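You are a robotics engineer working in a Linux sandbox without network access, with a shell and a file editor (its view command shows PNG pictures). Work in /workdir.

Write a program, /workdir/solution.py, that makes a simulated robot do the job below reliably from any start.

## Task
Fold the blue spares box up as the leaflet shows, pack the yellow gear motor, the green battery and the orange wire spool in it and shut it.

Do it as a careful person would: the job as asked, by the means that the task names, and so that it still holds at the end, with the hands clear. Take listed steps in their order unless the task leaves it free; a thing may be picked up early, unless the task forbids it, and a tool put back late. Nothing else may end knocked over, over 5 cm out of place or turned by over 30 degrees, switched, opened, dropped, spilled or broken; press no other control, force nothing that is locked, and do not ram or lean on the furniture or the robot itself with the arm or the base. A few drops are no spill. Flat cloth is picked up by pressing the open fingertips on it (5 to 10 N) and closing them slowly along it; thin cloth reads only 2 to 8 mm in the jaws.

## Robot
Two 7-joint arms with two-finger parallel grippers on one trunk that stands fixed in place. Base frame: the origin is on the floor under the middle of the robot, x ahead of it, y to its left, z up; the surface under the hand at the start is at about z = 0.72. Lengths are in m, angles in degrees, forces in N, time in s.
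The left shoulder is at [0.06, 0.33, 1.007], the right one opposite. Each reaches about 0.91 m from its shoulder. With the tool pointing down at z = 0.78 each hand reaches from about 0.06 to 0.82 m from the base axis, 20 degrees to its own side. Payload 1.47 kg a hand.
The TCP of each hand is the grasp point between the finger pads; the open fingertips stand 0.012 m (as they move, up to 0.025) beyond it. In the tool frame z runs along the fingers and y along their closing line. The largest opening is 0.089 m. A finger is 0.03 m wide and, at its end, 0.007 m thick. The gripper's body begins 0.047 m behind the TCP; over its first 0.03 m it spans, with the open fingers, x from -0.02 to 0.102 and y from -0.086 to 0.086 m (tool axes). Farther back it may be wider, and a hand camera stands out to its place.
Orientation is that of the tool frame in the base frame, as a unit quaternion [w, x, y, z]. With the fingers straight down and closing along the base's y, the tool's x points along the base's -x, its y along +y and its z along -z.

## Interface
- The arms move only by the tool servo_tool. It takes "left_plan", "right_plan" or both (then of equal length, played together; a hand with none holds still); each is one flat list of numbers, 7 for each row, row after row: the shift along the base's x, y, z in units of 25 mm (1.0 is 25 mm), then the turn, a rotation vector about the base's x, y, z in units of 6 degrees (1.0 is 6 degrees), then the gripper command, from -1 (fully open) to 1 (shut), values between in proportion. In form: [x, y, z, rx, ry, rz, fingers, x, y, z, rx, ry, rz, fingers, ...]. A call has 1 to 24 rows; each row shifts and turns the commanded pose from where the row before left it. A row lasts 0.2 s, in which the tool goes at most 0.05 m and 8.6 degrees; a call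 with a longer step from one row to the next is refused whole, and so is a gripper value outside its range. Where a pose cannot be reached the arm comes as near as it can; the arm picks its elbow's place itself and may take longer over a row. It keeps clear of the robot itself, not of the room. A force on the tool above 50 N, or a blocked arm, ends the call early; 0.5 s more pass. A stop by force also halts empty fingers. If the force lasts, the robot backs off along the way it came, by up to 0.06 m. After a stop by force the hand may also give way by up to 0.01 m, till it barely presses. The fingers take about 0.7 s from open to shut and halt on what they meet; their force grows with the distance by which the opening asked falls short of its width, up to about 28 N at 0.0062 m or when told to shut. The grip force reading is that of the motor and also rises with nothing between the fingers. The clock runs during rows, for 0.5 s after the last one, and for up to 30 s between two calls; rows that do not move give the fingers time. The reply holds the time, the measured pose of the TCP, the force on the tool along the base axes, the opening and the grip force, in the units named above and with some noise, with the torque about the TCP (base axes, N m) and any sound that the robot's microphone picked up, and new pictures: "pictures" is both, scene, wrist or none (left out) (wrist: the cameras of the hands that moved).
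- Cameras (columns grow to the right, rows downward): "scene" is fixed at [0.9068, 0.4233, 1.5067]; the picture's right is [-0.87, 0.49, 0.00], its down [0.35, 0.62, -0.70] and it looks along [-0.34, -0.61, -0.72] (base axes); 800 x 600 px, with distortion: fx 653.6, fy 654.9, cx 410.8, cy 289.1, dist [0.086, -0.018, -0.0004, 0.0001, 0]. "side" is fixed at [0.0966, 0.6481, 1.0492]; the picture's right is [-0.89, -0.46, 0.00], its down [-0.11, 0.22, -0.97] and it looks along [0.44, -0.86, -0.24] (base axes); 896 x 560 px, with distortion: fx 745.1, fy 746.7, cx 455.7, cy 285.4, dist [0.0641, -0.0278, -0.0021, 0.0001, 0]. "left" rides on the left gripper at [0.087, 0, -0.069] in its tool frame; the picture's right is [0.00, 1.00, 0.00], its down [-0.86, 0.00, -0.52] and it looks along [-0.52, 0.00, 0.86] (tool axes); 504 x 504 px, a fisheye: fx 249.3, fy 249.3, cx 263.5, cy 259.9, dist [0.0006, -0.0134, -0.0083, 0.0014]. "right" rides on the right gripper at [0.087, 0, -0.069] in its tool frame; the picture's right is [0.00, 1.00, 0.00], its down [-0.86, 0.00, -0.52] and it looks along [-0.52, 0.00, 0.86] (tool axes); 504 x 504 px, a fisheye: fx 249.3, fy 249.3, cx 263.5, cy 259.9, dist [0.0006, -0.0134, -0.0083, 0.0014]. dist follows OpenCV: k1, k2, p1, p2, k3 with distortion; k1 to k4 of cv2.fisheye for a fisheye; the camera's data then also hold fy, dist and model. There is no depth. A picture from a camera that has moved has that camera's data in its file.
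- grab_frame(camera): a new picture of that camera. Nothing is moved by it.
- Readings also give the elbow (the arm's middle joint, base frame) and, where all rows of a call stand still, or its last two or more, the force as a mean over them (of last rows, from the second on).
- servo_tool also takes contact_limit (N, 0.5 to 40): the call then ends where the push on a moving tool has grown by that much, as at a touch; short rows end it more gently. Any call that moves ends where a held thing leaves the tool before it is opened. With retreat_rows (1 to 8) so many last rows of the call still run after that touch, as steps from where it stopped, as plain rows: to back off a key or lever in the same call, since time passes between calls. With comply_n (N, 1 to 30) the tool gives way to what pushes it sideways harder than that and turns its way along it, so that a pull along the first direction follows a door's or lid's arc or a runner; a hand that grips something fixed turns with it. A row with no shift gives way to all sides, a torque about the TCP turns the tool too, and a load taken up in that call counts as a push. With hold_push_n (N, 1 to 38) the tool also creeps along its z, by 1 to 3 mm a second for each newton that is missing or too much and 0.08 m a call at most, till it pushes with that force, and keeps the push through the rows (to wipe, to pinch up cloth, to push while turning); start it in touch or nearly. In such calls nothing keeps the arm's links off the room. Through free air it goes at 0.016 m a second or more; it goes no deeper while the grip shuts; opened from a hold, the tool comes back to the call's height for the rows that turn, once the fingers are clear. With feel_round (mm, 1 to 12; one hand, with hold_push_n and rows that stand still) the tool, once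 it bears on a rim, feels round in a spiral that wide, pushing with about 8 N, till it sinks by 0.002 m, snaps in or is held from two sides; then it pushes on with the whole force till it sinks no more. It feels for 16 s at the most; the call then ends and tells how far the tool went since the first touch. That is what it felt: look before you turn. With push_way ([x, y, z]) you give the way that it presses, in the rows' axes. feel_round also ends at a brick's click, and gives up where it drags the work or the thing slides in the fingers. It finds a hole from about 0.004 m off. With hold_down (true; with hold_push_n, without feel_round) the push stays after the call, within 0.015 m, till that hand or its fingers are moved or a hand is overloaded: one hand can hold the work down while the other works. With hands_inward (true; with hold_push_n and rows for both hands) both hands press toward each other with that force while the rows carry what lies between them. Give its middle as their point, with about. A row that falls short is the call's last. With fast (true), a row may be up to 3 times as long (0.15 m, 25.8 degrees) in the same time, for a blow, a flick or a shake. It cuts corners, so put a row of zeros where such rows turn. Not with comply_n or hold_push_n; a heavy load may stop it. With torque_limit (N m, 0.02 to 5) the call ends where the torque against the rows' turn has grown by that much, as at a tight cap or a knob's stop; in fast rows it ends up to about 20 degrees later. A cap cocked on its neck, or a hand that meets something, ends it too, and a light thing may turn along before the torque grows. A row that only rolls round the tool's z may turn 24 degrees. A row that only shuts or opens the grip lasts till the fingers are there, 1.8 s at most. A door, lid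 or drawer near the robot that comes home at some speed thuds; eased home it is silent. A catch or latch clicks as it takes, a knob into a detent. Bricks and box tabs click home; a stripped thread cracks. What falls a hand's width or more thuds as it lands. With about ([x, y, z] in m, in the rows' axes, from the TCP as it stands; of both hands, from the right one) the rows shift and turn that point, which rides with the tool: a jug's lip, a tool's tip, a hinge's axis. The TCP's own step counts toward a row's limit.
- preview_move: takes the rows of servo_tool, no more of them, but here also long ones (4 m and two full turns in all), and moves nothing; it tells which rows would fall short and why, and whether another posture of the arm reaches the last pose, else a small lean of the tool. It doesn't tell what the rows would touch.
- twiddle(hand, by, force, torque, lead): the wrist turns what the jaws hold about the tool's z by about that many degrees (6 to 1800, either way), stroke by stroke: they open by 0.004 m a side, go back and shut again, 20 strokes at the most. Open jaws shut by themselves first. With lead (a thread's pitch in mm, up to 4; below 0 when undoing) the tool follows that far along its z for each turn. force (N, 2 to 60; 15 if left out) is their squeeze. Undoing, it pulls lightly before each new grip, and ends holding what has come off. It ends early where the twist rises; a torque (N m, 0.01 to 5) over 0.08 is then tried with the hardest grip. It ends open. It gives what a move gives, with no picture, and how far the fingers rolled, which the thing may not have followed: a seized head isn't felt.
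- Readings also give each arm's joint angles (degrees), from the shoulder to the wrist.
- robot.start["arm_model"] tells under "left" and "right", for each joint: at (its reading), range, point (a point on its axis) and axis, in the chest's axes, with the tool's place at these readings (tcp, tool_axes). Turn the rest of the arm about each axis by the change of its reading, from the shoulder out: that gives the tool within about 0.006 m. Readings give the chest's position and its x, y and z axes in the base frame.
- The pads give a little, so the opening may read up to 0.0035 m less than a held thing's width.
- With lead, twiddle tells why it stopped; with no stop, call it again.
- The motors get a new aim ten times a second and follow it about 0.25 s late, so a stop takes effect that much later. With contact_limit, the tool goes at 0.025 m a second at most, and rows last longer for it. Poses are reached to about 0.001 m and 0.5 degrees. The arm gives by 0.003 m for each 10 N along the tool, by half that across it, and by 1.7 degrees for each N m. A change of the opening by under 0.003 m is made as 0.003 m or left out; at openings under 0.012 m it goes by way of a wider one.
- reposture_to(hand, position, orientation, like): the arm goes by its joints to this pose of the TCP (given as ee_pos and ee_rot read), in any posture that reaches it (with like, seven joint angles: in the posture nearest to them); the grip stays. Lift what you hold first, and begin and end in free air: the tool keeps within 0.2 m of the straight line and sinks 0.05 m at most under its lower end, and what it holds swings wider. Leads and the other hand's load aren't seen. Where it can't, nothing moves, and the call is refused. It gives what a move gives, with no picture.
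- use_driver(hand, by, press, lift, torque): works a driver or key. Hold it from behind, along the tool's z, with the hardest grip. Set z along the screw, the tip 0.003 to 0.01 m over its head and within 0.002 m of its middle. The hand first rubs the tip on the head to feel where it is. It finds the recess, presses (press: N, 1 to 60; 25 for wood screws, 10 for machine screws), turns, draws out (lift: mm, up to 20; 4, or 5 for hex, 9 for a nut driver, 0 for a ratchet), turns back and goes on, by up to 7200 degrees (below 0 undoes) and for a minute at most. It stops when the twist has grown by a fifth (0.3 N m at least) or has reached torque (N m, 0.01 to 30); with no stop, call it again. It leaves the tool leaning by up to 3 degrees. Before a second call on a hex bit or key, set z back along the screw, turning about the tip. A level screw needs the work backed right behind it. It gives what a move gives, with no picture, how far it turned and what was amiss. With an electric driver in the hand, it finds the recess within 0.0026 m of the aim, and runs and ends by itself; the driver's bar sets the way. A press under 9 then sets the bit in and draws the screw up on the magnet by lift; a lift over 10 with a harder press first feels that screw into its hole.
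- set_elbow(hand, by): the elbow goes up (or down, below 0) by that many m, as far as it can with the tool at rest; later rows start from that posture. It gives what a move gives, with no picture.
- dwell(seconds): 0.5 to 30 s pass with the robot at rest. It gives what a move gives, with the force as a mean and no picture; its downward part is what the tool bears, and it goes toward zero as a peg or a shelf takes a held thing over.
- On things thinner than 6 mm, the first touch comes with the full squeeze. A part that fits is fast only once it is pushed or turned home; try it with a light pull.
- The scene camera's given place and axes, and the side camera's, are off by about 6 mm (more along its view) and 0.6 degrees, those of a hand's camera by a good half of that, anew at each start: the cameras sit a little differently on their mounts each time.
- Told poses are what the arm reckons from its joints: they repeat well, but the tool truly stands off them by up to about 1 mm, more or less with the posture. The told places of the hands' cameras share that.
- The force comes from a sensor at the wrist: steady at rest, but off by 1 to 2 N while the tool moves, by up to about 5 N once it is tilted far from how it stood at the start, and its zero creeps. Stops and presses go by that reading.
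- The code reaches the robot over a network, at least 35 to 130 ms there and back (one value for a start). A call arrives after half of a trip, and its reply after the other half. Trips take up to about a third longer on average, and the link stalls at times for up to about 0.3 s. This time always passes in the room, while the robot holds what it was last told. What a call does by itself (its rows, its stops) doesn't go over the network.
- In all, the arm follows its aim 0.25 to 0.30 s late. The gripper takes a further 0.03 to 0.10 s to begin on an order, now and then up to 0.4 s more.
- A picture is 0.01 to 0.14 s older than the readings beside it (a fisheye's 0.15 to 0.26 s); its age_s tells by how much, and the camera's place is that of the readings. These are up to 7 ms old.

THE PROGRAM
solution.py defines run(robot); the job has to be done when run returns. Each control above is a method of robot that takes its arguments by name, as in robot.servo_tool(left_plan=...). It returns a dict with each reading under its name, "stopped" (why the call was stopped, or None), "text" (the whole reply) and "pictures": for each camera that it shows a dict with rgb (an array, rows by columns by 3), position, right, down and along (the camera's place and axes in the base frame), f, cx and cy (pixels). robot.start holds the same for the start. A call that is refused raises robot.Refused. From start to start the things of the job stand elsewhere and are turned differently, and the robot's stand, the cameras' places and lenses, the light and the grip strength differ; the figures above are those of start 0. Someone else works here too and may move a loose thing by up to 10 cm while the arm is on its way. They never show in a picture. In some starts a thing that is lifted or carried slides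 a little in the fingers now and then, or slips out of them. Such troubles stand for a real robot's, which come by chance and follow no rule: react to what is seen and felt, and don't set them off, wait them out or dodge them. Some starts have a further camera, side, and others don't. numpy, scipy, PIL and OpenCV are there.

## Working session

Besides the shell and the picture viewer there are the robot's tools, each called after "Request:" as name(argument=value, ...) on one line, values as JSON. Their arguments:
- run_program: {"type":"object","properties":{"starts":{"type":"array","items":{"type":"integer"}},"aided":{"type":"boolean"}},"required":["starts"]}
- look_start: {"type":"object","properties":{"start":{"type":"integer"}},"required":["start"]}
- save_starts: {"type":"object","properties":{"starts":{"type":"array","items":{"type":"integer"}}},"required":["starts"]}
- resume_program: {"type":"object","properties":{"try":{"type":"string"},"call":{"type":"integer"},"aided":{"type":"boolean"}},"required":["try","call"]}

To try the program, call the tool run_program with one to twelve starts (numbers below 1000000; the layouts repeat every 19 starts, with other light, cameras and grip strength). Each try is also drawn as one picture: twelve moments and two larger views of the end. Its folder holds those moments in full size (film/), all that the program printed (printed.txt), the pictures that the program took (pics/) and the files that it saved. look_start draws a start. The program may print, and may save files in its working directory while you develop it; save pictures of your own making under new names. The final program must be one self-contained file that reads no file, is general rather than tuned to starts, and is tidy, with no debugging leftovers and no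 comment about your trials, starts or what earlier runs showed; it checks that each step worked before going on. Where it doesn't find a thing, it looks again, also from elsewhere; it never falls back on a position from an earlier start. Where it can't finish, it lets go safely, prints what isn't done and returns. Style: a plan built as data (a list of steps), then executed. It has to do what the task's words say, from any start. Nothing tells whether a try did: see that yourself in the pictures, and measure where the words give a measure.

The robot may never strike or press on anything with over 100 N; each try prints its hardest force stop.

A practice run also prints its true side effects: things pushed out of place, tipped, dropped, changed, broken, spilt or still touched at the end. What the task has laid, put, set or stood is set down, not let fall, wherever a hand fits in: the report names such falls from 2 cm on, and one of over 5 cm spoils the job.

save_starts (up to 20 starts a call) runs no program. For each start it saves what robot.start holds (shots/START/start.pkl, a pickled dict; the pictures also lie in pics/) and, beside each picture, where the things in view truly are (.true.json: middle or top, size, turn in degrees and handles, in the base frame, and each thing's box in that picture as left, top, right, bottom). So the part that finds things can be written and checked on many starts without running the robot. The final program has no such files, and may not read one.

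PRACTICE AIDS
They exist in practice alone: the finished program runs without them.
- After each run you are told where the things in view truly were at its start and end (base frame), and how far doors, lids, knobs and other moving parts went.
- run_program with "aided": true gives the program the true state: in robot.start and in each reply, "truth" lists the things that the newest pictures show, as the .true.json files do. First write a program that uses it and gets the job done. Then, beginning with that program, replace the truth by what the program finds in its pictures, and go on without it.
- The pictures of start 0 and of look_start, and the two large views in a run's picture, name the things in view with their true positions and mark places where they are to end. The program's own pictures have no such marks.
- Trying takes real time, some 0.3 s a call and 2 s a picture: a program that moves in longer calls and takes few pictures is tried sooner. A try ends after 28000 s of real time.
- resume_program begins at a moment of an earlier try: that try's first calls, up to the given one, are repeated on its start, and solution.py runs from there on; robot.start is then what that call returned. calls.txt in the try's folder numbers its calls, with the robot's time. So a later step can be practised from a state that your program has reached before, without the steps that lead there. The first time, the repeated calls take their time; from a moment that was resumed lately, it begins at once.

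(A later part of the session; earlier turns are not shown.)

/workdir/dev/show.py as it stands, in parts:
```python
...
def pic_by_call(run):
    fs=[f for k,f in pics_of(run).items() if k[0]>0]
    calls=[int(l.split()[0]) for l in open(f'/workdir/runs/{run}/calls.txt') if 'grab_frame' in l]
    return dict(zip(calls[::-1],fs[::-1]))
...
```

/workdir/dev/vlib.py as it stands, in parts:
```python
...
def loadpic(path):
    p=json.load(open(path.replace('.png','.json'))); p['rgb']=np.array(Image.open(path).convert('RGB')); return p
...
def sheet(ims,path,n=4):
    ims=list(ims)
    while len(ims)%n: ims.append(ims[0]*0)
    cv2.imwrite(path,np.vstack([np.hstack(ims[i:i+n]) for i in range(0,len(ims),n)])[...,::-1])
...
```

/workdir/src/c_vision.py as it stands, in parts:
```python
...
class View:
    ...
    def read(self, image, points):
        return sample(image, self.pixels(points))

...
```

```bash
cd /workdir && ls runs | tail -20; cat dev/ed.py; cat dev/show.py; cat dev/vlib.py; cat dev/t13.py dev/t14.py; cat runs/055_start9/log.txt | cut -c1-200
```

```text
052_start0
052_start12
052_start18
052_start2
052_start5
052_start8
053_start12
054_start12
055_start1
055_start10
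055_start13
055_start14
055_start15
055_start16
055_start17
055_start3
055_start4
055_start6
055_start7
055_start9
def sub(path,a,b):
    path='/workdir/src/'+path.replace('.py','')+'.py' if '/' not in path else path
    s=open(path).read(); assert s.count(a)==1,(path,a,s.count(a)); open(path,'w').write(s.replace(a,b))
def cut(path,a,b,new):
    path='/workdir/src/'+path.replace('.py','')+'.py' if '/' not in path else path
    s=open(path).read(); assert s.count(a)==1,(path,a,s.count(a)); i=s.index(a); j=s.index(b,i+1) if b else len(s); open(path,'w').write(s[:i]+new+s[j:])
exec(open('/workdir/dev/vlib.py').read())
import sys
def looks(run):
    f=open(f'/workdir/runs/{run}/looks.pkl','rb'); L=[]
    while True:
        try: L.append(pickle.load(f))
        except EOFError: return L
def cams_of(run):
    st=pickle.load(open(sorted(glob.glob(f'/workdir/runs/{run}/state_*.pkl'))[0],'rb')); C={}
    for k,c in st['cameras'].items(): C[k]=Camera(); vars(C[k]).update(c)
    return C
def pics_of(run):
    fs=sorted(glob.glob(f'/workdir/runs/{run}/pics/*.png'),key=lambda f:int(os.path.basename(f).split('_')[0]))
    return {(int(os.path.basename(f).split('_')[0]),os.path.basename(f)[:-4].split('_')[1]):f for f in fs}
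def pic_by_call(run):
    fs=[f for k,f in pics_of(run).items() if k[0]>0]
    calls=[int(l.split()[0]) for l in open(f'/workdir/runs/{run}/calls.txt') if 'grab_frame' in l]
    return dict(zip(calls[::-1],fs[::-1]))
def look_views(run,L,C,P):
    pics=L['pics'] if L['kind']=='look' else L['pics'][-1:]
    if not all(n in P and P[n].endswith(c+'.png') for n,c in pics): return None
    return [View(C[c],loadpic(P[n])) for n,c in pics]
import glob,json,pickle,os,time
from PIL import Image
src=''.join(open('/workdir/src/'+f).read() for f in sorted(os.listdir('/workdir/src')) if f.endswith('.py'))
exec(compile(src,'all.py','exec'))
np.set_printoptions(suppress=True,linewidth=200,precision=2)
def loadpic(path):
    p=json.load(open(path.replace('.png','.json'))); p['rgb']=np.array(Image.open(path).convert('RGB')); return p
def load(s):
    d=pickle.load(open(f'/workdir/shots/{s}/start.pkl','rb')); T={}
    for f in glob.glob(f'/workdir/shots/{s}/pics/*.true.json'):
        for t in json.load(open(f))['things']: T[t['name']]=t
    return d,T
def runviews(run,lo=0,hi=10**6,cams=None):
    cams=cams if cams is not None else {}
    V=[]
    for f in sorted(glob.glob(f'/workdir/runs/{run}/pics/*.png'),key=lambda f:int(os.path.basename(f).split('_')[0])):
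        n,c=os.path.basename(f)[:-4].split('_')
        if lo<=int(n)<=hi and c!='side':
            v=View(cams.setdefault(c,Camera()),loadpic(f)); v.name=c; v.n=int(n); V.append(v)
    return V,cams
def xyyaw(p): return np.array([*p[:3,3],bearing(p[0,0],p[1,0])])
def draw(view,place,shape,scale=2,crop=True):
    im=cv2.resize(view.lens['rgb'],None,fx=scale,fy=scale,interpolation=cv2.INTER_CUBIC)
    w,f,sp,n=view.silhouette(place,shape); off,ag=view.edges(sp,n,2)
    for p,o,a in zip(sp,off,ag): cv2.circle(im,tuple(np.int32(np.rint((p+0.5)*scale-0.5))),1,(0,255,0) if np.isfinite(o) else (255,0,0) if a else (255,255,0),-1)
    if crop and len(sp):
        c=(sp.min(0)+sp.max(0))/2*scale; r=(sp.max(0)-sp.min(0)).max()/2*scale+20
        im=cv2.warpAffine(im,np.float32([[250/r,0,250-c[0]*250/r],[0,250/r,250-c[1]*250/r]]),(500,500),flags=cv2.INTER_AREA)
    return im
def sheet(ims,path,n=4):
    ims=list(ims)
    while len(ims)%n: ims.append(ims[0]*0)
    cv2.imwrite(path,np.vstack([np.hstack(ims[i:i+n]) for i in range(0,len(ims),n)])[...,::-1])
MID={'front wall':(0,-82.1),'wall top':(0,-105.9),'inner wall':(0,-129),'back wall':(0,82),'lid':(0,159),'lid flap':(0,232.5)}
PIV={'front wall':(0,-61.5),'wall top':(0,-102.5),'inner wall':(0,-109.3),'back wall':(0,61.5),'lid':(0,102.6),'lid flap':(0,215.5)}
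for sd,sg in (('left',-1),('right',1)):
    PIV.update({sd+' side':(81.5*sg,0),sd+' front ear':(102.6*sg,-58.3),sd+' back ear':(102.6*sg,58.3),sd+' lid wing':(77*sg,159.4)})
def truepose(s):
    T=load(s)[1]; A=[(0,0)]; B=[T['blue spares box']['centre'][:2]]
    for k,v in PIV.items():
        if 'blue spares box '+k in T: A.append(v); B.append(T['blue spares box '+k]['pivot'][:2])
    A=np.array(A,float); B=np.array(B)*1000; a=A-A.mean(0); b=B-B.mean(0)
    yaw=bearing((a*b).sum(),(a[:,0]*b[:,1]-a[:,1]*b[:,0]).sum()); R=turn(Z,yaw)
    return shift(*(B.mean(0)-R[:2,:2]@A.mean(0)),720.0)@R
exec(open('/workdir/dev/show.py').read())
run=sys.argv[1]; call=int(sys.argv[2]); C=cams_of(run); P=pics_of(run)
for L in looks(run):
    if L['call']==call:
        print(L['pics'],L['shape'])
        V=[View(C[c],loadpic(P[min(P,key=lambda k:abs(k[0]-n)+99*(k[1]!=c))])) for n,c in L['pics']]
        shape=dict(L['shape']); 
        if len(sys.argv)>3: shape.update(eval(sys.argv[3]))
        ims=[draw(v,L['place'],shape) for v in V]
        for v in V:
            v.lens=dict(v.lens); v.lens['rgb']=np.uint8(np.dstack([v.bare*200,v.card*0,v.card*255]))
        sheet(ims+[draw(v,L['place'],shape) for v in V],'/workdir/tmp.png',3)
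exec(open('/workdir/dev/show.py').read())
run=sys.argv[1]; P=pics_of(run); keys=list(P)
L=looks(run)
print([ (k) for k in keys if int(sys.argv[2])<=k[0]<=int(sys.argv[3])])
ims=[cv2.putText(cv2.resize(loadpic(P[k])['rgb'],(504,504)),str(k),(5,20),0,0.6,(255,255,0),2) for k in keys if int(sys.argv[2])<=k[0]<=int(sys.argv[3]) and k[1]!='scene']
sheet(ims[:12],'/workdir/tmp.png',4)
  39    54 survey [434.4 120.7 720.2 155.5] err[ 0.2 -1.6  0.2 -0. ] [2682    4] edge 245.0 wall -640.0
  39    54 STEP fold the left side
  42    61   over right [227   0] [ 62  27   1 102 -38  55  22]
  49    73   crew left  mirror merit [0.8] [ 0.5  0.  -0.9]  hold F [ 0.8 -1.1 29.1]
  81   128   look [433.5 122.  720.2 155.5] err[ 0.4 -1.5  0.2 -0.1] [774  19] LS 91/92? LFE -38/-35 LBE -23/-35
  81   128 STEP fold the right side
  81   128   slide ((0, 'right', 1), 22, array([393.5,   2. , 720.2,  -9.5]), array([0.9, 0.8, 0.4, 0.8, 0.3, 1. , 0.9, 0.4, 0.5, 0.6, 0.9, 0.1, 0.6, 0.6, 0.8, 1. , 1. , 0.5])) 6.8s
  85   140   over right [210   9] [ 44  34  -1  88   0  57 -23]
  98   163   look [394.    1.4 720.2  -9.3] err[ 0.5 -2.4  0.2 -0.3] [792   7] LS 91/90? LFE -38/-35 LBE -23/-35
 101   167   over right [224   1] [ 47   3   7 138 -51  36 -73]
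 108   178   crew left   merit [0.9] [ 0.5 -0.  -0.9]  hold F [ 0.7 -0.6 29.4]
 139   233   look [392.4   2.1 720.2  -9. ] err[ 0.1 -2.4  0.2 -0.1] [741   9] LS 91/90? LFE -38/-35 LBE -23/-35? RS 87/88 RFE -18/-17 RBE -16/-17?
 139   233 STEP fold the right front ear in
 142   236   over left [226   5] [ 28  -1   4 143  50  36 -17]
 149   248   crew right  mirror merit [0.8] [-0.   0.5 -0.9]  hold F [-0.3 -0.6 29.5]
 165   282   look [392.6   1.9 720.2  -9.1] err[-0.2 -2.1  0.2  0.1] [779   5] LS 91/90? LFE -38/-35 LBE -23/-35? RS 80/81 RFE 92/88 RBE -16/-17?
 165   282 STEP fold the left front ear in
 165   282   slide ((0, 'right', 0), 20, array([ 432.6,  241.9,  720.2, -159.1]), array([0.9, 1. , 0.8, 1. , 1. , 0.3, 1. , 1. , 0.6, 1. , 1. , 1. , 0.7, 1. , 0.3, 0.7])) 6.7s
 169   294   over right [216   4] [ 35  17   1 114   0  48 -42]
 182   317   look [ 433.1  239.5  720.2 -158.9] err[-0.3 -0.6  0.2  0.1] [662  14] LS 91/90 LFE -38/-34 LBE -23/-35? RS 80/88? RFE 92/88 RBE -16/-17
 185   322   over right [191   9] [47 33  1 95 39 42 90]
 192   333   crew left   merit [0.9] [ 0.   0.5 -0.9]  hold F [ 0.8  0.9 27.2]
 209   370   look [ 433.1  239.8  720.2 -158.9] err[ 0.7 -0.7  0.2 -0.1] [631   2] LS 83/84 LFE 93/90 LBE -23/-34? RS 80/88? RFE 92/88 RBE -16/-17
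 209   370 STEP fold the right back ear in
 212   374   over left [240  12] [  0   4  -5 133  30  61  41]
 219   386   crew right   merit [1.] [ 0.4  0.4 -0.9]  hold F [-0.  -0.  28.6]
 235   420   look [ 433.   239.8  720.2 -158.8] err[ 0.7 -0.8  0.2 -0.3] [569   2] LS 83/84 LFE 93/90 LBE -23/-34? RS 79/80? RFE 92/88 RBE 93/99
 235   420 STEP fold the left back ear in
 238   424   over right [243  10] [ 68  52   1  62 -32  70 -74]
 245   436   crew left  mirror merit [0.9] [ 0.4  0.4 -0.9]  hold F [-0.3  0.6 29.8]
 262   468   look [ 433.3  240.6  720.2 -158.9] err[ 0.3 -1.   0.2  0.1] [558   1] LS 83/84 LFE 93/89 LBE 91/98? RS 79/80? RFE 92/88 RBE 93/99
 262   468 STEP square the right side
 262   468   crew right   merit [1.] None  hold F 
 265   474   over right [162   3] [ 62  34  -1  87   1  58 129]
 276   492   look [ 432.   239.9  720.2 -159. ] err[-0.4 -0.6  0.2  0.3] [646   4] LS 83/84 LFE 93/89 LBE 91/98? RS 92/89? RFE 92/88 RBE 93/99
 276   492 STEP square the left side
 276   492   crew left  mirror merit [1.] None  hold F 
 279   498   over left [162   6] [  6   5   1 130   0  43 -61]
 290   516   look [ 433.   240.4  720.2 -159.1] err[-0.2 -0.6  0.2 -0.1] [653   0] LS 90/90 LFE 93/89 LBE 91/98? RS 92/88? RFE 92/88 RBE 93/99
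 290   516 STEP roll the front wall over and lock it
 290   516   slide ((0, 'right', 0), 22, array([473. ,  80.4, 720.2,   5.9]), array([0.9, 0.6, 0.7, 0.9, 0.2, 0.6, 1. , 1. , 1. , 1. , 0.5])) 7.0s
 294   530   over right [139  16] [ 62  34  -1  87   1  57 129]
 307   550   look [473.6  79.2 720.2   5.9] err[-0.5 -2.7  0.2 -0.2] [707   1] LS 90/90 LFE 93/89 LBE 91/97? RS 92/89? RFE 92/88 RBE 93/99?
 310   556   over left [141   2] [ 13  14   1 119  30  62 137]
 317   568   crew right   merit [0.9] [ 0.4 -0.4 -0.9]  hold F [ 0.6 -1.3 35.8]
 354   633    >> heard: click, click
 366   650   look [474.3  78.  720.2   7.1] err[-0.3 -2.4  0.2 -0.2] [670   3] LS 90/92 LFE 93/90 LBE 91/97? RS 92/92? RFE 92/90 RBE 93/99? FW 93/89 WT 85/81 IW 95/98
 366   650 STEP fold the back wall up
 369   658   over right [153  27] [33 34  0 90 30 68 56]
 376   670   crew left   merit [0.6] [ 0.4  0.4 -0.9]  hold F [-0.3  1.3 23.9]
 408   731   look [474.3  77.8 720.2   6.8] err[-1.3 -2.1  0.2 -0.3] [339  71] LS 90/92 LFE 93/90 LBE 91/98? RS 92/91? RFE 92/90 RBE 93/99? FW 93/89 WT 85/81 IW 95/98 BW 40/46? lid 20/12
 408   731 STEP lay the lid back
 411   738   over right [158   6] [31 28  1 85 28 78 62]
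 418   750   crew left   merit [0.7] [ 0.4  0.4 -0.9]  hold F [ 0.7 -0.  23.4]
 432   780   look [475.7  77.4 720.2   6.9] err[-0.5 -2.5  0.2 -0. ] [667  12] LS 90/92 LFE 93/90 LBE 91/98? RS 92/91? RFE 92/90 RBE 93/99? FW 93/89 WT 85/81 IW 95/98 BW 5/7? lid 7/5
 432   780 STEP fold the right wing
 435   788   over right [181   2] [ 62  37   1  90 -39  41  -6]
 442   800   crew left   merit [0.9] [ 0.5  0.  -0.9]  hold F [ 0.4 -0.7 32.1]
 471   849   look [475.5  77.9 720.2   6.9] err[-0.7 -3.   0.2 -0. ] [583   8] LS 90/92 LFE 93/90 LBE 91/97? RS 92/91? RFE 92/90 RBE 93/99? FW 93/89 WT 85/81 IW 95/98 BW 7/8? lid 7/5 RW 92/92
 471   849 STEP fold the left wing
 471   849   slide ((0, 'right', 0), 22, array([ 435.5,  197.9,  720.2, -158.1]), array([1. , 1. , 0.9, 0.8, 1. , 1. , 0.5])) 3.5s
 475   858   over right [169  15] [ 39  41   1  76  -1  62 -56]
 488   881   look [ 437.4  193.7  720.2 -157.9] err[-0.4  1.3  0.2 -0. ] [562   6] LS 90/92 LFE 93/90 LBE 91/97? RS 92/91 RFE 92/90 RBE 93/99? FW 93/89 WT 85/81 IW 95/98 BW 1/9? lid 16/5 RW 92/92
 491   885   over right [122   8] [ 49  19   0 115 -44  44  15]
 498   897   crew left  mirror merit [1.] [ 0.4  0.3 -0.9]  hold F [ 0.3  0.4 33.5]
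 528   948   look [ 437.   193.6  720.2 -158.1] err[-0.3  1.3  0.2 -0.1] [517   4] LS 90/92 LFE 93/90 LBE 91/97? RS 92/91 RFE 92/90 RBE 93/99? FW 93/89 WT 85/81 IW 95/98 BW -0/10? lid 18/5 RW 92/92 LW
 528   948 STEP fold the tuck
 531   955   over left [108   8] [ 19  18   1 116  37  53 151]
 538   966   crew right   merit [1.] [ 0.4 -0.4 -0.9]  hold F [ 0.4 -1.3 33.5]
 570  1022   look [ 437.1  194.1  720.2 -158. ] err[-0.4  1.4  0.2 -0. ] [485   8] LS 90/92 LFE 93/90 LBE 91/97? RS 92/91 RFE 92/90 RBE 93/99? FW 93/89 WT 85/81 IW 95/98 BW 7/10? lid 11/6 RW 92/92 LW 
 570  1022 STEP stand the back wall up again
 570  1022   crew right flip mirror merit [0.8] None  hold F 
 573  1027   over left [148  14] [ -4 -12   1 153  48  39  70]
 596  1078   look [ 440.6  188.2  720.2 -158.7] err[-0.2  1.9  0.2 -0.4] [392   7] LS 90/92 LFE 93/90 LBE 91/97? RS 92/91? RFE 92/90 RBE 93/99? FW 93/89 WT 85/82 IW 95/97 BW 46/46? lid 9/9 RW 92/92 LW
 596  1078 STEP pack the yellow gear motor
 596  1078   crew left   merit [0.8] None  hold F 
 600  1087   part yellow [ 471.8 -215.2  -51.5] (array([ 473., -215.,  735.]), -52.0) 
 603  1092   part yellow [ 472.8 -214.7  -54.5] (array([ 473., -215.,  735.]), -52.0) 
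 605  1095   part yellow [ 471.8 -214.7  -50.5] (array([ 473., -215.,  735.]), -52.0) 
 612  1113   over left [93 23] [  30   10  -14  133    4   36 -145]
 622  1129   look [ 440.5  188.1  720.2 -158.7] err[-0.1  1.9  0.2 -0.4] [360  10] LS 90/92 LFE 93/90 LBE 91/97? RS 92/91? RFE 92/90 RBE 93/99? FW 93/89 WT 85/82 IW 95/97 BW 46/46? lid 8/9 RW 92/92 LW
 625  1132   part yellow [ 485.5  204.6 -161.5] (array([486., 205., 734.]), -160.0) 
 625  1132 STEP pack the green battery
 625  1132   crew right flip  merit [1.] None  hold F 
 629  1139   part green  [ 523.6 -283.6  -51.5] (array([ 525., -283.,  733.]), -142.0) 
 632  1146   part green  [ 524.6 -285.6  -51.5] (array([ 525., -283.,  733.]), -142.0) 
 634  1149   part green  [ 524.6 -285.6  -51.5] (array([ 525., -283.,  733.]), -142.0) 
 641  1168   over right [89  2] [ 44  36  13  94 -10  50  41]
 651  1182   look [ 440.4  188.3  720.2 -158.7] err[-0.1  1.8  0.2 -0.4] [357   9] LS 90/92 LFE 93/90 LBE 91/97? RS 92/91? RFE 92/90 RBE 93/92? FW 93/89 WT 85/82 IW 95/97 BW 46/46? lid 8/9 RW 92/92 LW
 654  1185   part green  [ 397.9  170.8 -158.5] (array([398., 171., 732.]), 111.0) 
 654  1185 STEP pack the orange wire spool
 654  1185   crew right flip  merit [1.] None  hold F 
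 658  1191   part orange [ 575.4 -353.2    0.5] (array([ 578., -352.,  738.]), -142.0) 
 661  1198   part orange [ 575.4 -352.7    0.5] (array([ 578., -352.,  738.]), -142.0) 
 663  1201   part orange [ 575.9 -353.2  -23. ] (array([ 578., -352.,  738.]), -142.0) 
 668  1214    !! stopped in row 21 (right hand): the held thing left the tool; the commanded pose is now the measured one
 677  1224   look [ 440.4  188.2  720.2 -158.7] err[-0.   1.8  0.2 -0.4] [381  11] LS 90/92 LFE 93/90 LBE 91/97? RS 92/91? RFE 92/90 RBE 93/92? FW 93/89 WT 85/82 IW 95/97 BW 47/46? lid 8/9 RW 92/92 LW
 680  1228   part orange None (array([323., -51., 734.]), -175.0) 
 683  1233   part orange None (array([323., -51., 734.]), -175.0) 
 683  1233 PRINT pack the orange wire spool: the right arm was stopped: stopped in row 21 (right hand): the held thing left the tool; the commanded pose is now the measured one
 683  1233   crew right   merit [1.] None  hold F 
 687  1241   part orange [318.9 -51.5   0.5] (array([323., -51., 734.]), -175.0) 
 690  1246   part orange [322.9 -51.    0.5] (array([323., -51., 734.]), -175.0) 
 692  1248   part orange [326.4 -49.5 -24. ] (array([323., -51., 734.]), -175.0) 
 697  1259    !! stopped in row 5 (right hand): the held thing left the tool; the commanded pose is now the measured one
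 706  1268   look [ 440.5  188.3  720.2 -158.7] err[-0.1  1.8  0.2 -0.5] [363   8] LS 90/92 LFE 93/90 LBE 91/97? RS 92/91? RFE 92/90 RBE 93/92? FW 93/89 WT 85/82 IW 95/97 BW 47/46? lid 7/9 RW 92/92 LW
 709  1271   part orange None (array([280., -11., 734.]), -145.0) 
 712  1277   part orange None (array([280., -11., 734.]), -145.0) 
 712  1277 PRINT pack the orange wire spool: the right arm was stopped: stopped in row 5 (right hand): the held thing left the tool; the commanded pose is now the measured one
 712  1277   crew right flip  merit [1.] None  hold F 
 716  1285   part orange [276.6 -12.8   0.5] (array([280., -11., 734.]), -145.0) 
 719  1290   part orange [279.6 -10.3  -0.5] (array([280., -11., 734.]), -145.0) 
 721  1293   part orange [282.6  -9.8 -13. ] (array([280., -11., 734.]), -145.0) 
 728  1308   over right [37  9] [52 43  1 81 -1 55 32]
 738  1322   look [ 440.4  188.2  720.2 -158.7] err[-0.   1.8  0.2 -0.5] [356   9] LS 90/92 LFE 93/90 LBE 91/97? RS 92/91? RFE 92/90 RBE 93/92? FW 93/89 WT 85/82 IW 95/97 BW 47/46? lid 7/9 RW 92/92 LW
 741  1326   part orange [435.4 184.2   0.5] (array([438., 186., 737.]), -154.0) 
 741  1326 STEP shut the lid
 741  1326   crew right   merit [0.6] None  hold F 
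 744  1331   over left [151   2] [ -2 -31   0 156  36  52  86]
 774  1390   look [ 443.4  190.3  720.2 -154.6] err[ 0.   1.6  0.2 -0.4] [329  37] LS 90/92 LFE 93/90 LBE 91/94? RS 92/91? RFE 92/90 RBE 93/94? FW 93/89 WT 85/82 IW 95/97 BW 55/52? lid 42/42 RW 92/92 
 774  1390 PRINT shut the lid: the tuck does not go in
 774  1390   crew right  mirror merit [0.7] None  hold F 
 777  1398   over left [147  17] [ -5 -24   0 151  39  48  85]
 812  1474   look [ 446.6  192.2  720.2 -156.1] err[-0.1  1.4  0.2 -0.2] [407   2] LS 90/92 LFE 93/90 LBE 91/91? RS 92/91? RFE 92/90 RBE 93/91 FW 93/89 WT 85/82 IW 95/97 BW 91/87 lid 90/96? RW 92/92? 
 812  1474 END real 2595
```

```bash
cd /workdir && for s in 6 7 16 14; do echo == $s; grep -A40 "STEP pack the orange" runs/055_start$s/log.txt | grep -v look | cut -c1-170; done; ls runs/055_start9; cat runs/055_start9/printed.txt
```

```text
== 6
 724  1235 STEP pack the orange wire spool
 724  1235   crew right   merit [1.] None  hold F 
 728  1243   part orange [ 607.3 -246.2    0.5] (array([ 609., -246.,  738.]), 157.0) 
 731  1248   part orange [ 609.3 -245.7  -20.5] (array([ 609., -246.,  738.]), 157.0) 
 733  1250   part orange None (array([ 609., -246.,  738.]), 157.0) 
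 743  1262   part orange None (array([ 609., -246.,  738.]), 157.0) 
 746  1267   part orange None (array([ 609., -246.,  738.]), 157.0) 
 746  1267 PRINT pack the orange wire spool: the orange wire spool is not where it was
 746  1267   crew right flip  merit [1.] None  hold F 
 750  1274   part orange [ 607.3 -246.7    0.5] (array([ 609., -246.,  738.]), 157.0) 
 753  1282   part orange [ 609.3 -246.7    0.5] (array([ 609., -246.,  738.]), 157.0) 
 755  1285   part orange None (array([ 609., -246.,  738.]), 157.0) 
 765  1297   part orange None (array([ 609., -246.,  738.]), 157.0) 
 768  1302   part orange None (array([ 609., -246.,  738.]), 157.0) 
 768  1302 PRINT pack the orange wire spool: the orange wire spool is not where it was
 768  1302   crew right   merit [1.] None  hold F 
 772  1310   part orange [ 607.3 -246.2  -14.5] (array([ 609., -246.,  738.]), 157.0) 
 775  1315   part orange None (array([ 609., -246.,  738.]), 157.0) 
 785  1327   part orange None (array([ 609., -246.,  738.]), 157.0) 
 788  1332   part orange None (array([ 609., -246.,  738.]), 157.0) 
 788  1332 PRINT pack the orange wire spool: the orange wire spool is not where it was
 788  1332   crew right flip  merit [1.] None  hold F 
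 792  1340   part orange [ 607.3 -246.2   -2.5] (array([ 609., -246.,  738.]), 157.0) 
 795  1347   part orange [ 608.3 -246.2   -4.5] (array([ 609., -246.,  738.]), 157.0) 
 797  1350   part orange None (array([ 609., -246.,  738.]), 157.0) 
 807  1364   part orange None (array([ 609., -246.,  738.]), 157.0) 
 810  1369   part orange None (array([ 609., -246.,  738.]), 157.0) 
 810  1369 PRINT pack the orange wire spool: the orange wire spool is not where it was
 810  1369 PRINT Stopped because the orange wire spool is not where it was. Not done: pack the orange wire spool; shut the lid
 810  1369 END real 2474
== 7
 733  1321 STEP pack the orange wire spool
 733  1321   crew left   merit [1.] None  hold F 
 737  1329   part orange [ 404.  -180.9   -5.5] (array([ 405., -180.,  738.]), 70.0) 
 740  1335   part orange [ 406.5 -179.4  -24. ] (array([ 405., -180.,  738.]), 70.0) 
 742  1338   part orange None (array([ 405., -180.,  738.]), 70.0) 
 751  1350   part orange None (array([ 405., -180.,  738.]), 70.0) 
 754  1355   part orange None (array([ 405., -180.,  738.]), 70.0) 
 754  1355 PRINT pack the orange wire spool: the orange wire spool is not where it was
 754  1355   crew left flip  merit [1.] None  hold F 
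 758  1362   part orange [ 404.5 -180.9   -3.5] (array([ 405., -180.,  738.]), 70.0) 
 761  1369   part orange [ 405.5 -179.9  -23.5] (array([ 405., -180.,  738.]), 70.0) 
 763  1372   part orange None (array([ 405., -180.,  738.]), 70.0) 
 772  1382   part orange None (array([ 405., -180.,  738.]), 70.0) 
 775  1388   part orange None (array([ 405., -180.,  738.]), 70.0) 
 775  1388 PRINT pack the orange wire spool: the orange wire spool is not where it was
 775  1388   crew right   merit [1.] None  hold F 
 779  1394   part orange [ 404.  -180.4    0.5] (array([ 405., -180.,  738.]), 70.0) 
 782  1400   part orange [ 406.5 -178.9  -16. ] (array([ 405., -180.,  738.]), 70.0) 
 784  1403   part orange None (array([ 405., -180.,  738.]), 70.0) 
 794  1416   part orange None (array([ 405., -180.,  738.]), 70.0) 
 797  1422   part orange None (array([ 405., -180.,  738.]), 70.0) 
 797  1422 PRINT pack the orange wire spool: the orange wire spool is not where it was
 797  1422   crew left   merit [1.] None  hold F 
 801  1430   part orange [ 404.5 -180.9    0.5] (array([ 405., -180.,  738.]), 70.0) 
 804  1435   part orange [ 406.  -179.9  -22.5] (array([ 405., -180.,  738.]), 70.0) 
 806  1438   part orange None (array([ 405., -180.,  738.]), 70.0) 
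 815  1449   part orange None (array([ 405., -180.,  738.]), 70.0) 
 818  1454   part orange None (array([ 405., -180.,  738.]), 70.0) 
 818  1454 PRINT pack the orange wire spool: the orange wire spool is not where it was
 818  1454 PRINT Stopped because the orange wire spool is not where it was. Not done: pack the orange wire spool; shut the lid
 818  1454 END real 2429
== 16
 743  1350 STEP pack the orange wire spool
 743  1350   crew left   merit [1.] None  hold F 
 747  1356   part orange [ 542.4 -152.9    0.5] (array([ 545., -152.,  738.]), -108.0) 
 750  1363   part orange [ 542.9 -151.4   -7. ] (array([ 545., -152.,  738.]), -108.0) 
 752  1366   part orange None (array([ 545., -152.,  738.]), -108.0) 
 762  1380   part orange None (array([ 545., -152.,  738.]), -108.0) 
 765  1386   part orange None (array([ 545., -152.,  738.]), -108.0) 
 765  1386 PRINT pack the orange wire spool: the orange wire spool is not where it was
 765  1386   crew left flip  merit [0.9] None  hold F 
 769  1392   part orange [ 541.9 -151.4   -1.5] (array([ 545., -152.,  738.]), -108.0) 
 772  1398   part orange [ 544.4 -152.4  -31. ] (array([ 545., -152.,  738.]), -108.0) 
 774  1400   part orange None (array([ 545., -152.,  738.]), -108.0) 
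 784  1412   part orange None (array([ 545., -152.,  738.]), -108.0) 
 787  1418   part orange None (array([ 545., -152.,  738.]), -108.0) 
 787  1418 PRINT pack the orange wire spool: the orange wire spool is not where it was
 787  1418   crew left   merit [1.] None  hold F 
 791  1424   part orange [ 542.4 -152.9    0.5] (array([ 545., -152.,  738.]), -108.0) 
 794  1431   part orange [ 542.9 -151.4   -7. ] (array([ 545., -152.,  738.]), -108.0) 
 796  1434   part orange None (array([ 545., -152.,  738.]), -108.0) 
 806  1446   part orange None (array([ 545., -152.,  738.]), -108.0) 
 809  1451   part orange None (array([ 545., -152.,  738.]), -108.0) 
 809  1451 PRINT pack the orange wire spool: the orange wire spool is not where it was
 809  1451   slide None 1.7s
 809  1451   crew left flip  merit [0.9] None  hold F 
 813  1459   part orange [ 542.4 -151.4   -5.5] (array([ 545., -152.,  738.]), -108.0) 
 816  1464   part orange [ 544.4 -152.4  -26. ] (array([ 545., -152.,  738.]), -108.0) 
 818  1468   part orange None (array([ 545., -152.,  738.]), -108.0) 
 828  1481   part orange None (array([ 545., -152.,  738.]), -108.0) 
 831  1486   part orange None (array([ 545., -152.,  738.]), -108.0) 
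 831  1486 PRINT pack the orange wire spool: the orange wire spool is not where it was
 831  1486 PRINT Stopped because the orange wire spool is not where it was. Not done: pack the orange wire spool; shut the lid
 831  1486 END real 2508
== 14
 782  1379 STEP pack the orange wire spool
 782  1379   crew right   merit [1.] None  hold F 
 786  1386   part orange [ 633.3 -223.8    0.5] (array([ 634., -224.,  738.]), -148.0) 
 789  1394   part orange [ 633.8 -224.8    0.5] (array([ 634., -224.,  738.]), -148.0) 
 791  1396   part orange None (array([ 634., -224.,  738.]), -148.0) 
 801  1410   part orange None (array([ 634., -224.,  738.]), -148.0) 
 804  1415   part orange None (array([ 634., -224.,  738.]), -148.0) 
 804  1415 PRINT pack the orange wire spool: the orange wire spool is not where it was
 804  1415   crew right flip  merit [1.] None  hold F 
 808  1423   part orange [ 633.8 -224.8   -8.5] (array([ 634., -224.,  738.]), -148.0) 
 811  1428   part orange [ 634.8 -224.3  -19.5] (array([ 634., -224.,  738.]), -148.0) 
 813  1431   part orange None (array([ 634., -224.,  738.]), -148.0) 
 823  1442   part orange None (array([ 634., -224.,  738.]), -148.0) 
 826  1447   part orange None (array([ 634., -224.,  738.]), -148.0) 
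 826  1447 PRINT pack the orange wire spool: the orange wire spool is not where it was
 826  1447   crew right   merit [1.] None  hold F 
 830  1455   part orange [ 633.3 -224.3   -7. ] (array([ 634., -224.,  738.]), -148.0) 
 833  1462   part orange [ 633.8 -225.3    0.5] (array([ 634., -224.,  738.]), -148.0) 
 835  1465   part orange [ 633.3 -224.3  -14. ] (array([ 634., -224.,  738.]), -148.0) 
 842  1482   over right [105   8] [  39   30   21   83  -11   68 -120]
 855  1503   part orange [400.7 171.8   0.5] (array([403., 174., 737.]), -109.0) 
 855  1503 STEP shut the lid
 855  1503   crew right  mirror merit [0.8] None  hold F 
 858  1509   over left [151   4] [ -3 -16  -1 144  35  59  67]
 892  1582 END real 2779
calls.txt
film
film.png
log.txt
looks.pkl
pics
printed.txt
room.pkl
solution.py
state_139.pkl
state_165.pkl
state_209.pkl
state_235.pkl
state_262.pkl
state_276.pkl
state_290.pkl
state_366.pkl
state_39.pkl
state_408.pkl
state_432.pkl
state_471.pkl
state_528.pkl
state_570.pkl
state_596.pkl
state_625.pkl
state_654.pkl
state_741.pkl
state_81.pkl
trace.txt
pack the orange wire spool: the right arm was stopped: stopped in row 21 (right hand): the held thing left the tool; the commanded pose is now the measured one
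pack the orange wire spool: the right arm was stopped: stopped in row 5 (right hand): the held thing left the tool; the commanded pose is now the measured one
shut the lid: the tuck does not go in
```

```bash
cd /workdir && cat > dev/t19.py <<'E'
exec(open('/workdir/dev/show.py').read())
run=sys.argv[1]; P=pic_by_call(run); calls=[int(c) for c in sys.argv[2:]]
ims=[cv2.putText(cv2.resize(loadpic(P[c])['rgb'],(504,504)),str(c),(5,20),0,0.6,(255,255,0),2) for c in calls]
sheet(ims,'/workdir/tmp.png',min(4,len(ims)))
E
python3 dev/t19.py 055_start9 658 661 663 680 687 690 692 741; sed -n 655,700p runs/055_start9/calls.txt | cut -c1-150; awk '$1>=655 && $1<=700' runs/055_start9/trace.txt
```

```text
655 1189.2 s reposture_to
656 1190.6 s reposture_to
657 1191.4 s servo_tool
658 1191.5 s grab_frame
659 1196.4 s reposture_to
660 1198.0 s servo_tool
661 1198.1 s grab_frame
662 1200.9 s servo_tool
663 1201.0 s grab_frame
664 1203.6 s servo_tool
665 1206.0 s servo_tool
666 1208.1 s servo_tool
667 1209.7 s servo_tool
668 1214.3 s servo_tool
669 1215.9 s dwell
670 1217.6 s servo_tool
671 1219.4 s servo_tool
672 1221.4 s reposture_to
673 1222.8 s reposture_to
674 1223.9 s dwell
675 1224.0 s grab_frame
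676 1224.1 s grab_frame
677 1224.2 s grab_frame
678 1227.2 s reposture_to
679 1228.1 s servo_tool
680 1228.2 s grab_frame
681 1232.5 s reposture_to
682 1233.4 s servo_tool
683 1233.5 s grab_frame
684 1238.5 s reposture_to
685 1240.1 s reposture_to
686 1241.0 s servo_tool
687 1241.1 s grab_frame
688 1244.2 s reposture_to
689 1245.9 s servo_tool
690 1246.0 s grab_frame
691 1248.4 s servo_tool
692 1248.5 s grab_frame
693 1250.9 s servo_tool
694 1253.3 s servo_tool
695 1255.4 s servo_tool
696 1257.0 s servo_tool
697 1258.7 s servo_tool
698 1260.3 s dwell
699 1262.1 s servo_tool
700 1264.0 s servo_tool
657 1191.4 r 1 c-[ 470.8 -333.6  935.2] c+[ 500.8 -333.7  935.2] F[-0.3  0.1  0.1] g76.4 
660 1198.0 r 5 c-[ 574.7 -368.   804.7] c+[ 574.4 -338.   804.7] F[ 0.3  0.3 -0.8] g63.1 
662 1200.9 r 3 c-[ 574.2 -368.1  769.7] c+[ 573.9 -338.1  769.7] F[ 0.2  0.3 -0.2] g63.1 
664 1203.6 r 2 c-[ 575.3 -368.6  760.5] c+[ 575.  -338.6  760.5] F[-0.2  0.1 -0.3] g63.1 
665 1206.0 r 9 c-[ 575.5 -368.4  725.2] c+[ 575.2 -338.4  725.2] F[ 0.1  0.2 -0.2] g63.1 
666 1208.1 r 5 c-[ 575.6 -368.4  725.6] c+[ 575.3 -338.4  725.6] F[ 0.1  0.2 -0.1] g46.7 
667 1209.7 r 5 c-[ 575.  -368.4  783.6] c+[ 574.7 -338.4  783.6] F[-0.1  0.2 -0.7] g46.7 
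668 1214.3 r 24 c-[281.8 -28.4 782.5] c+[299.1  -3.9 782.5] F[-0.2  0.2 -0.3] g0.0 STOP
670 1217.6 r 3 c-[281.8 -28.3 782.6] c+[299.   -3.8 782.6] F[-0.2  0.1 -0.2] g55.5 
671 1219.4 r 6 c-[281.7 -28.7 917.2] c+[298.9  -4.2 917.2] F[-0.1  0.4 -0.5] g55.5 
679 1228.1 l 1 c-[345.3 224.2 935.4] c+[373.4 213.8 935.4] F[ 0.1  0.2 -0. ] g69.5 
682 1233.4 l 1 c-[405.   92.8 935.3] c+[415.6 120.8 935.5] F[ 0.   0.1 -0.1] g69.5 
686 1241.0 r 1 c-[229.5 -98.3 935.8] c+[247.3 -74.2 935.8] F[ 0.1  0.  -0.1] g55.5 
689 1245.9 r 5 c-[305.3 -59.1 804.7] c+[331.2 -43.9 804.7] F[ 0.3  0.4 -0.6] g62.7 
691 1248.4 r 3 c-[309.2 -58.1 769.8] c+[335.1 -43.  769.8] F[ 0.6  0.5 -0.3] g62.7 
693 1250.9 r 2 c-[313.2 -57.  759.8] c+[339.1 -41.9 759.8] F[ 0.   0.1 -0.1] g62.7 
694 1253.3 r 9 c-[313.2 -56.7 725. ] c+[339.1 -41.6 725. ] F[ 0.   0.3 -0.3] g62.7 
695 1255.4 r 5 c-[313.6 -56.4 725.2] c+[339.5 -41.3 725.2] F[-0.4 -0.2  1.5] g47.5 
696 1257.0 r 5 c-[313.2 -57.  782.6] c+[339.1 -41.9 782.6] F[-0.3 -0.1 -0.7] g47.5 
697 1258.7 r 24 c-[263.8  -6.6 783.1] c+[279.4  19.  783.1] F[ 0.1 -0.   0.3] g0.0 STOP
699 1262.1 r 3 c-[263.7  -6.6 783. ] c+[279.4  19.  783.2] F[ 0.1 -0.   0. ] g56.2 
700 1264.0 r 6 c-[263.8  -6.7 918.2] c+[279.5  18.9 918.4] F[ 0.   0.3 -0.4] g56.2 
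```

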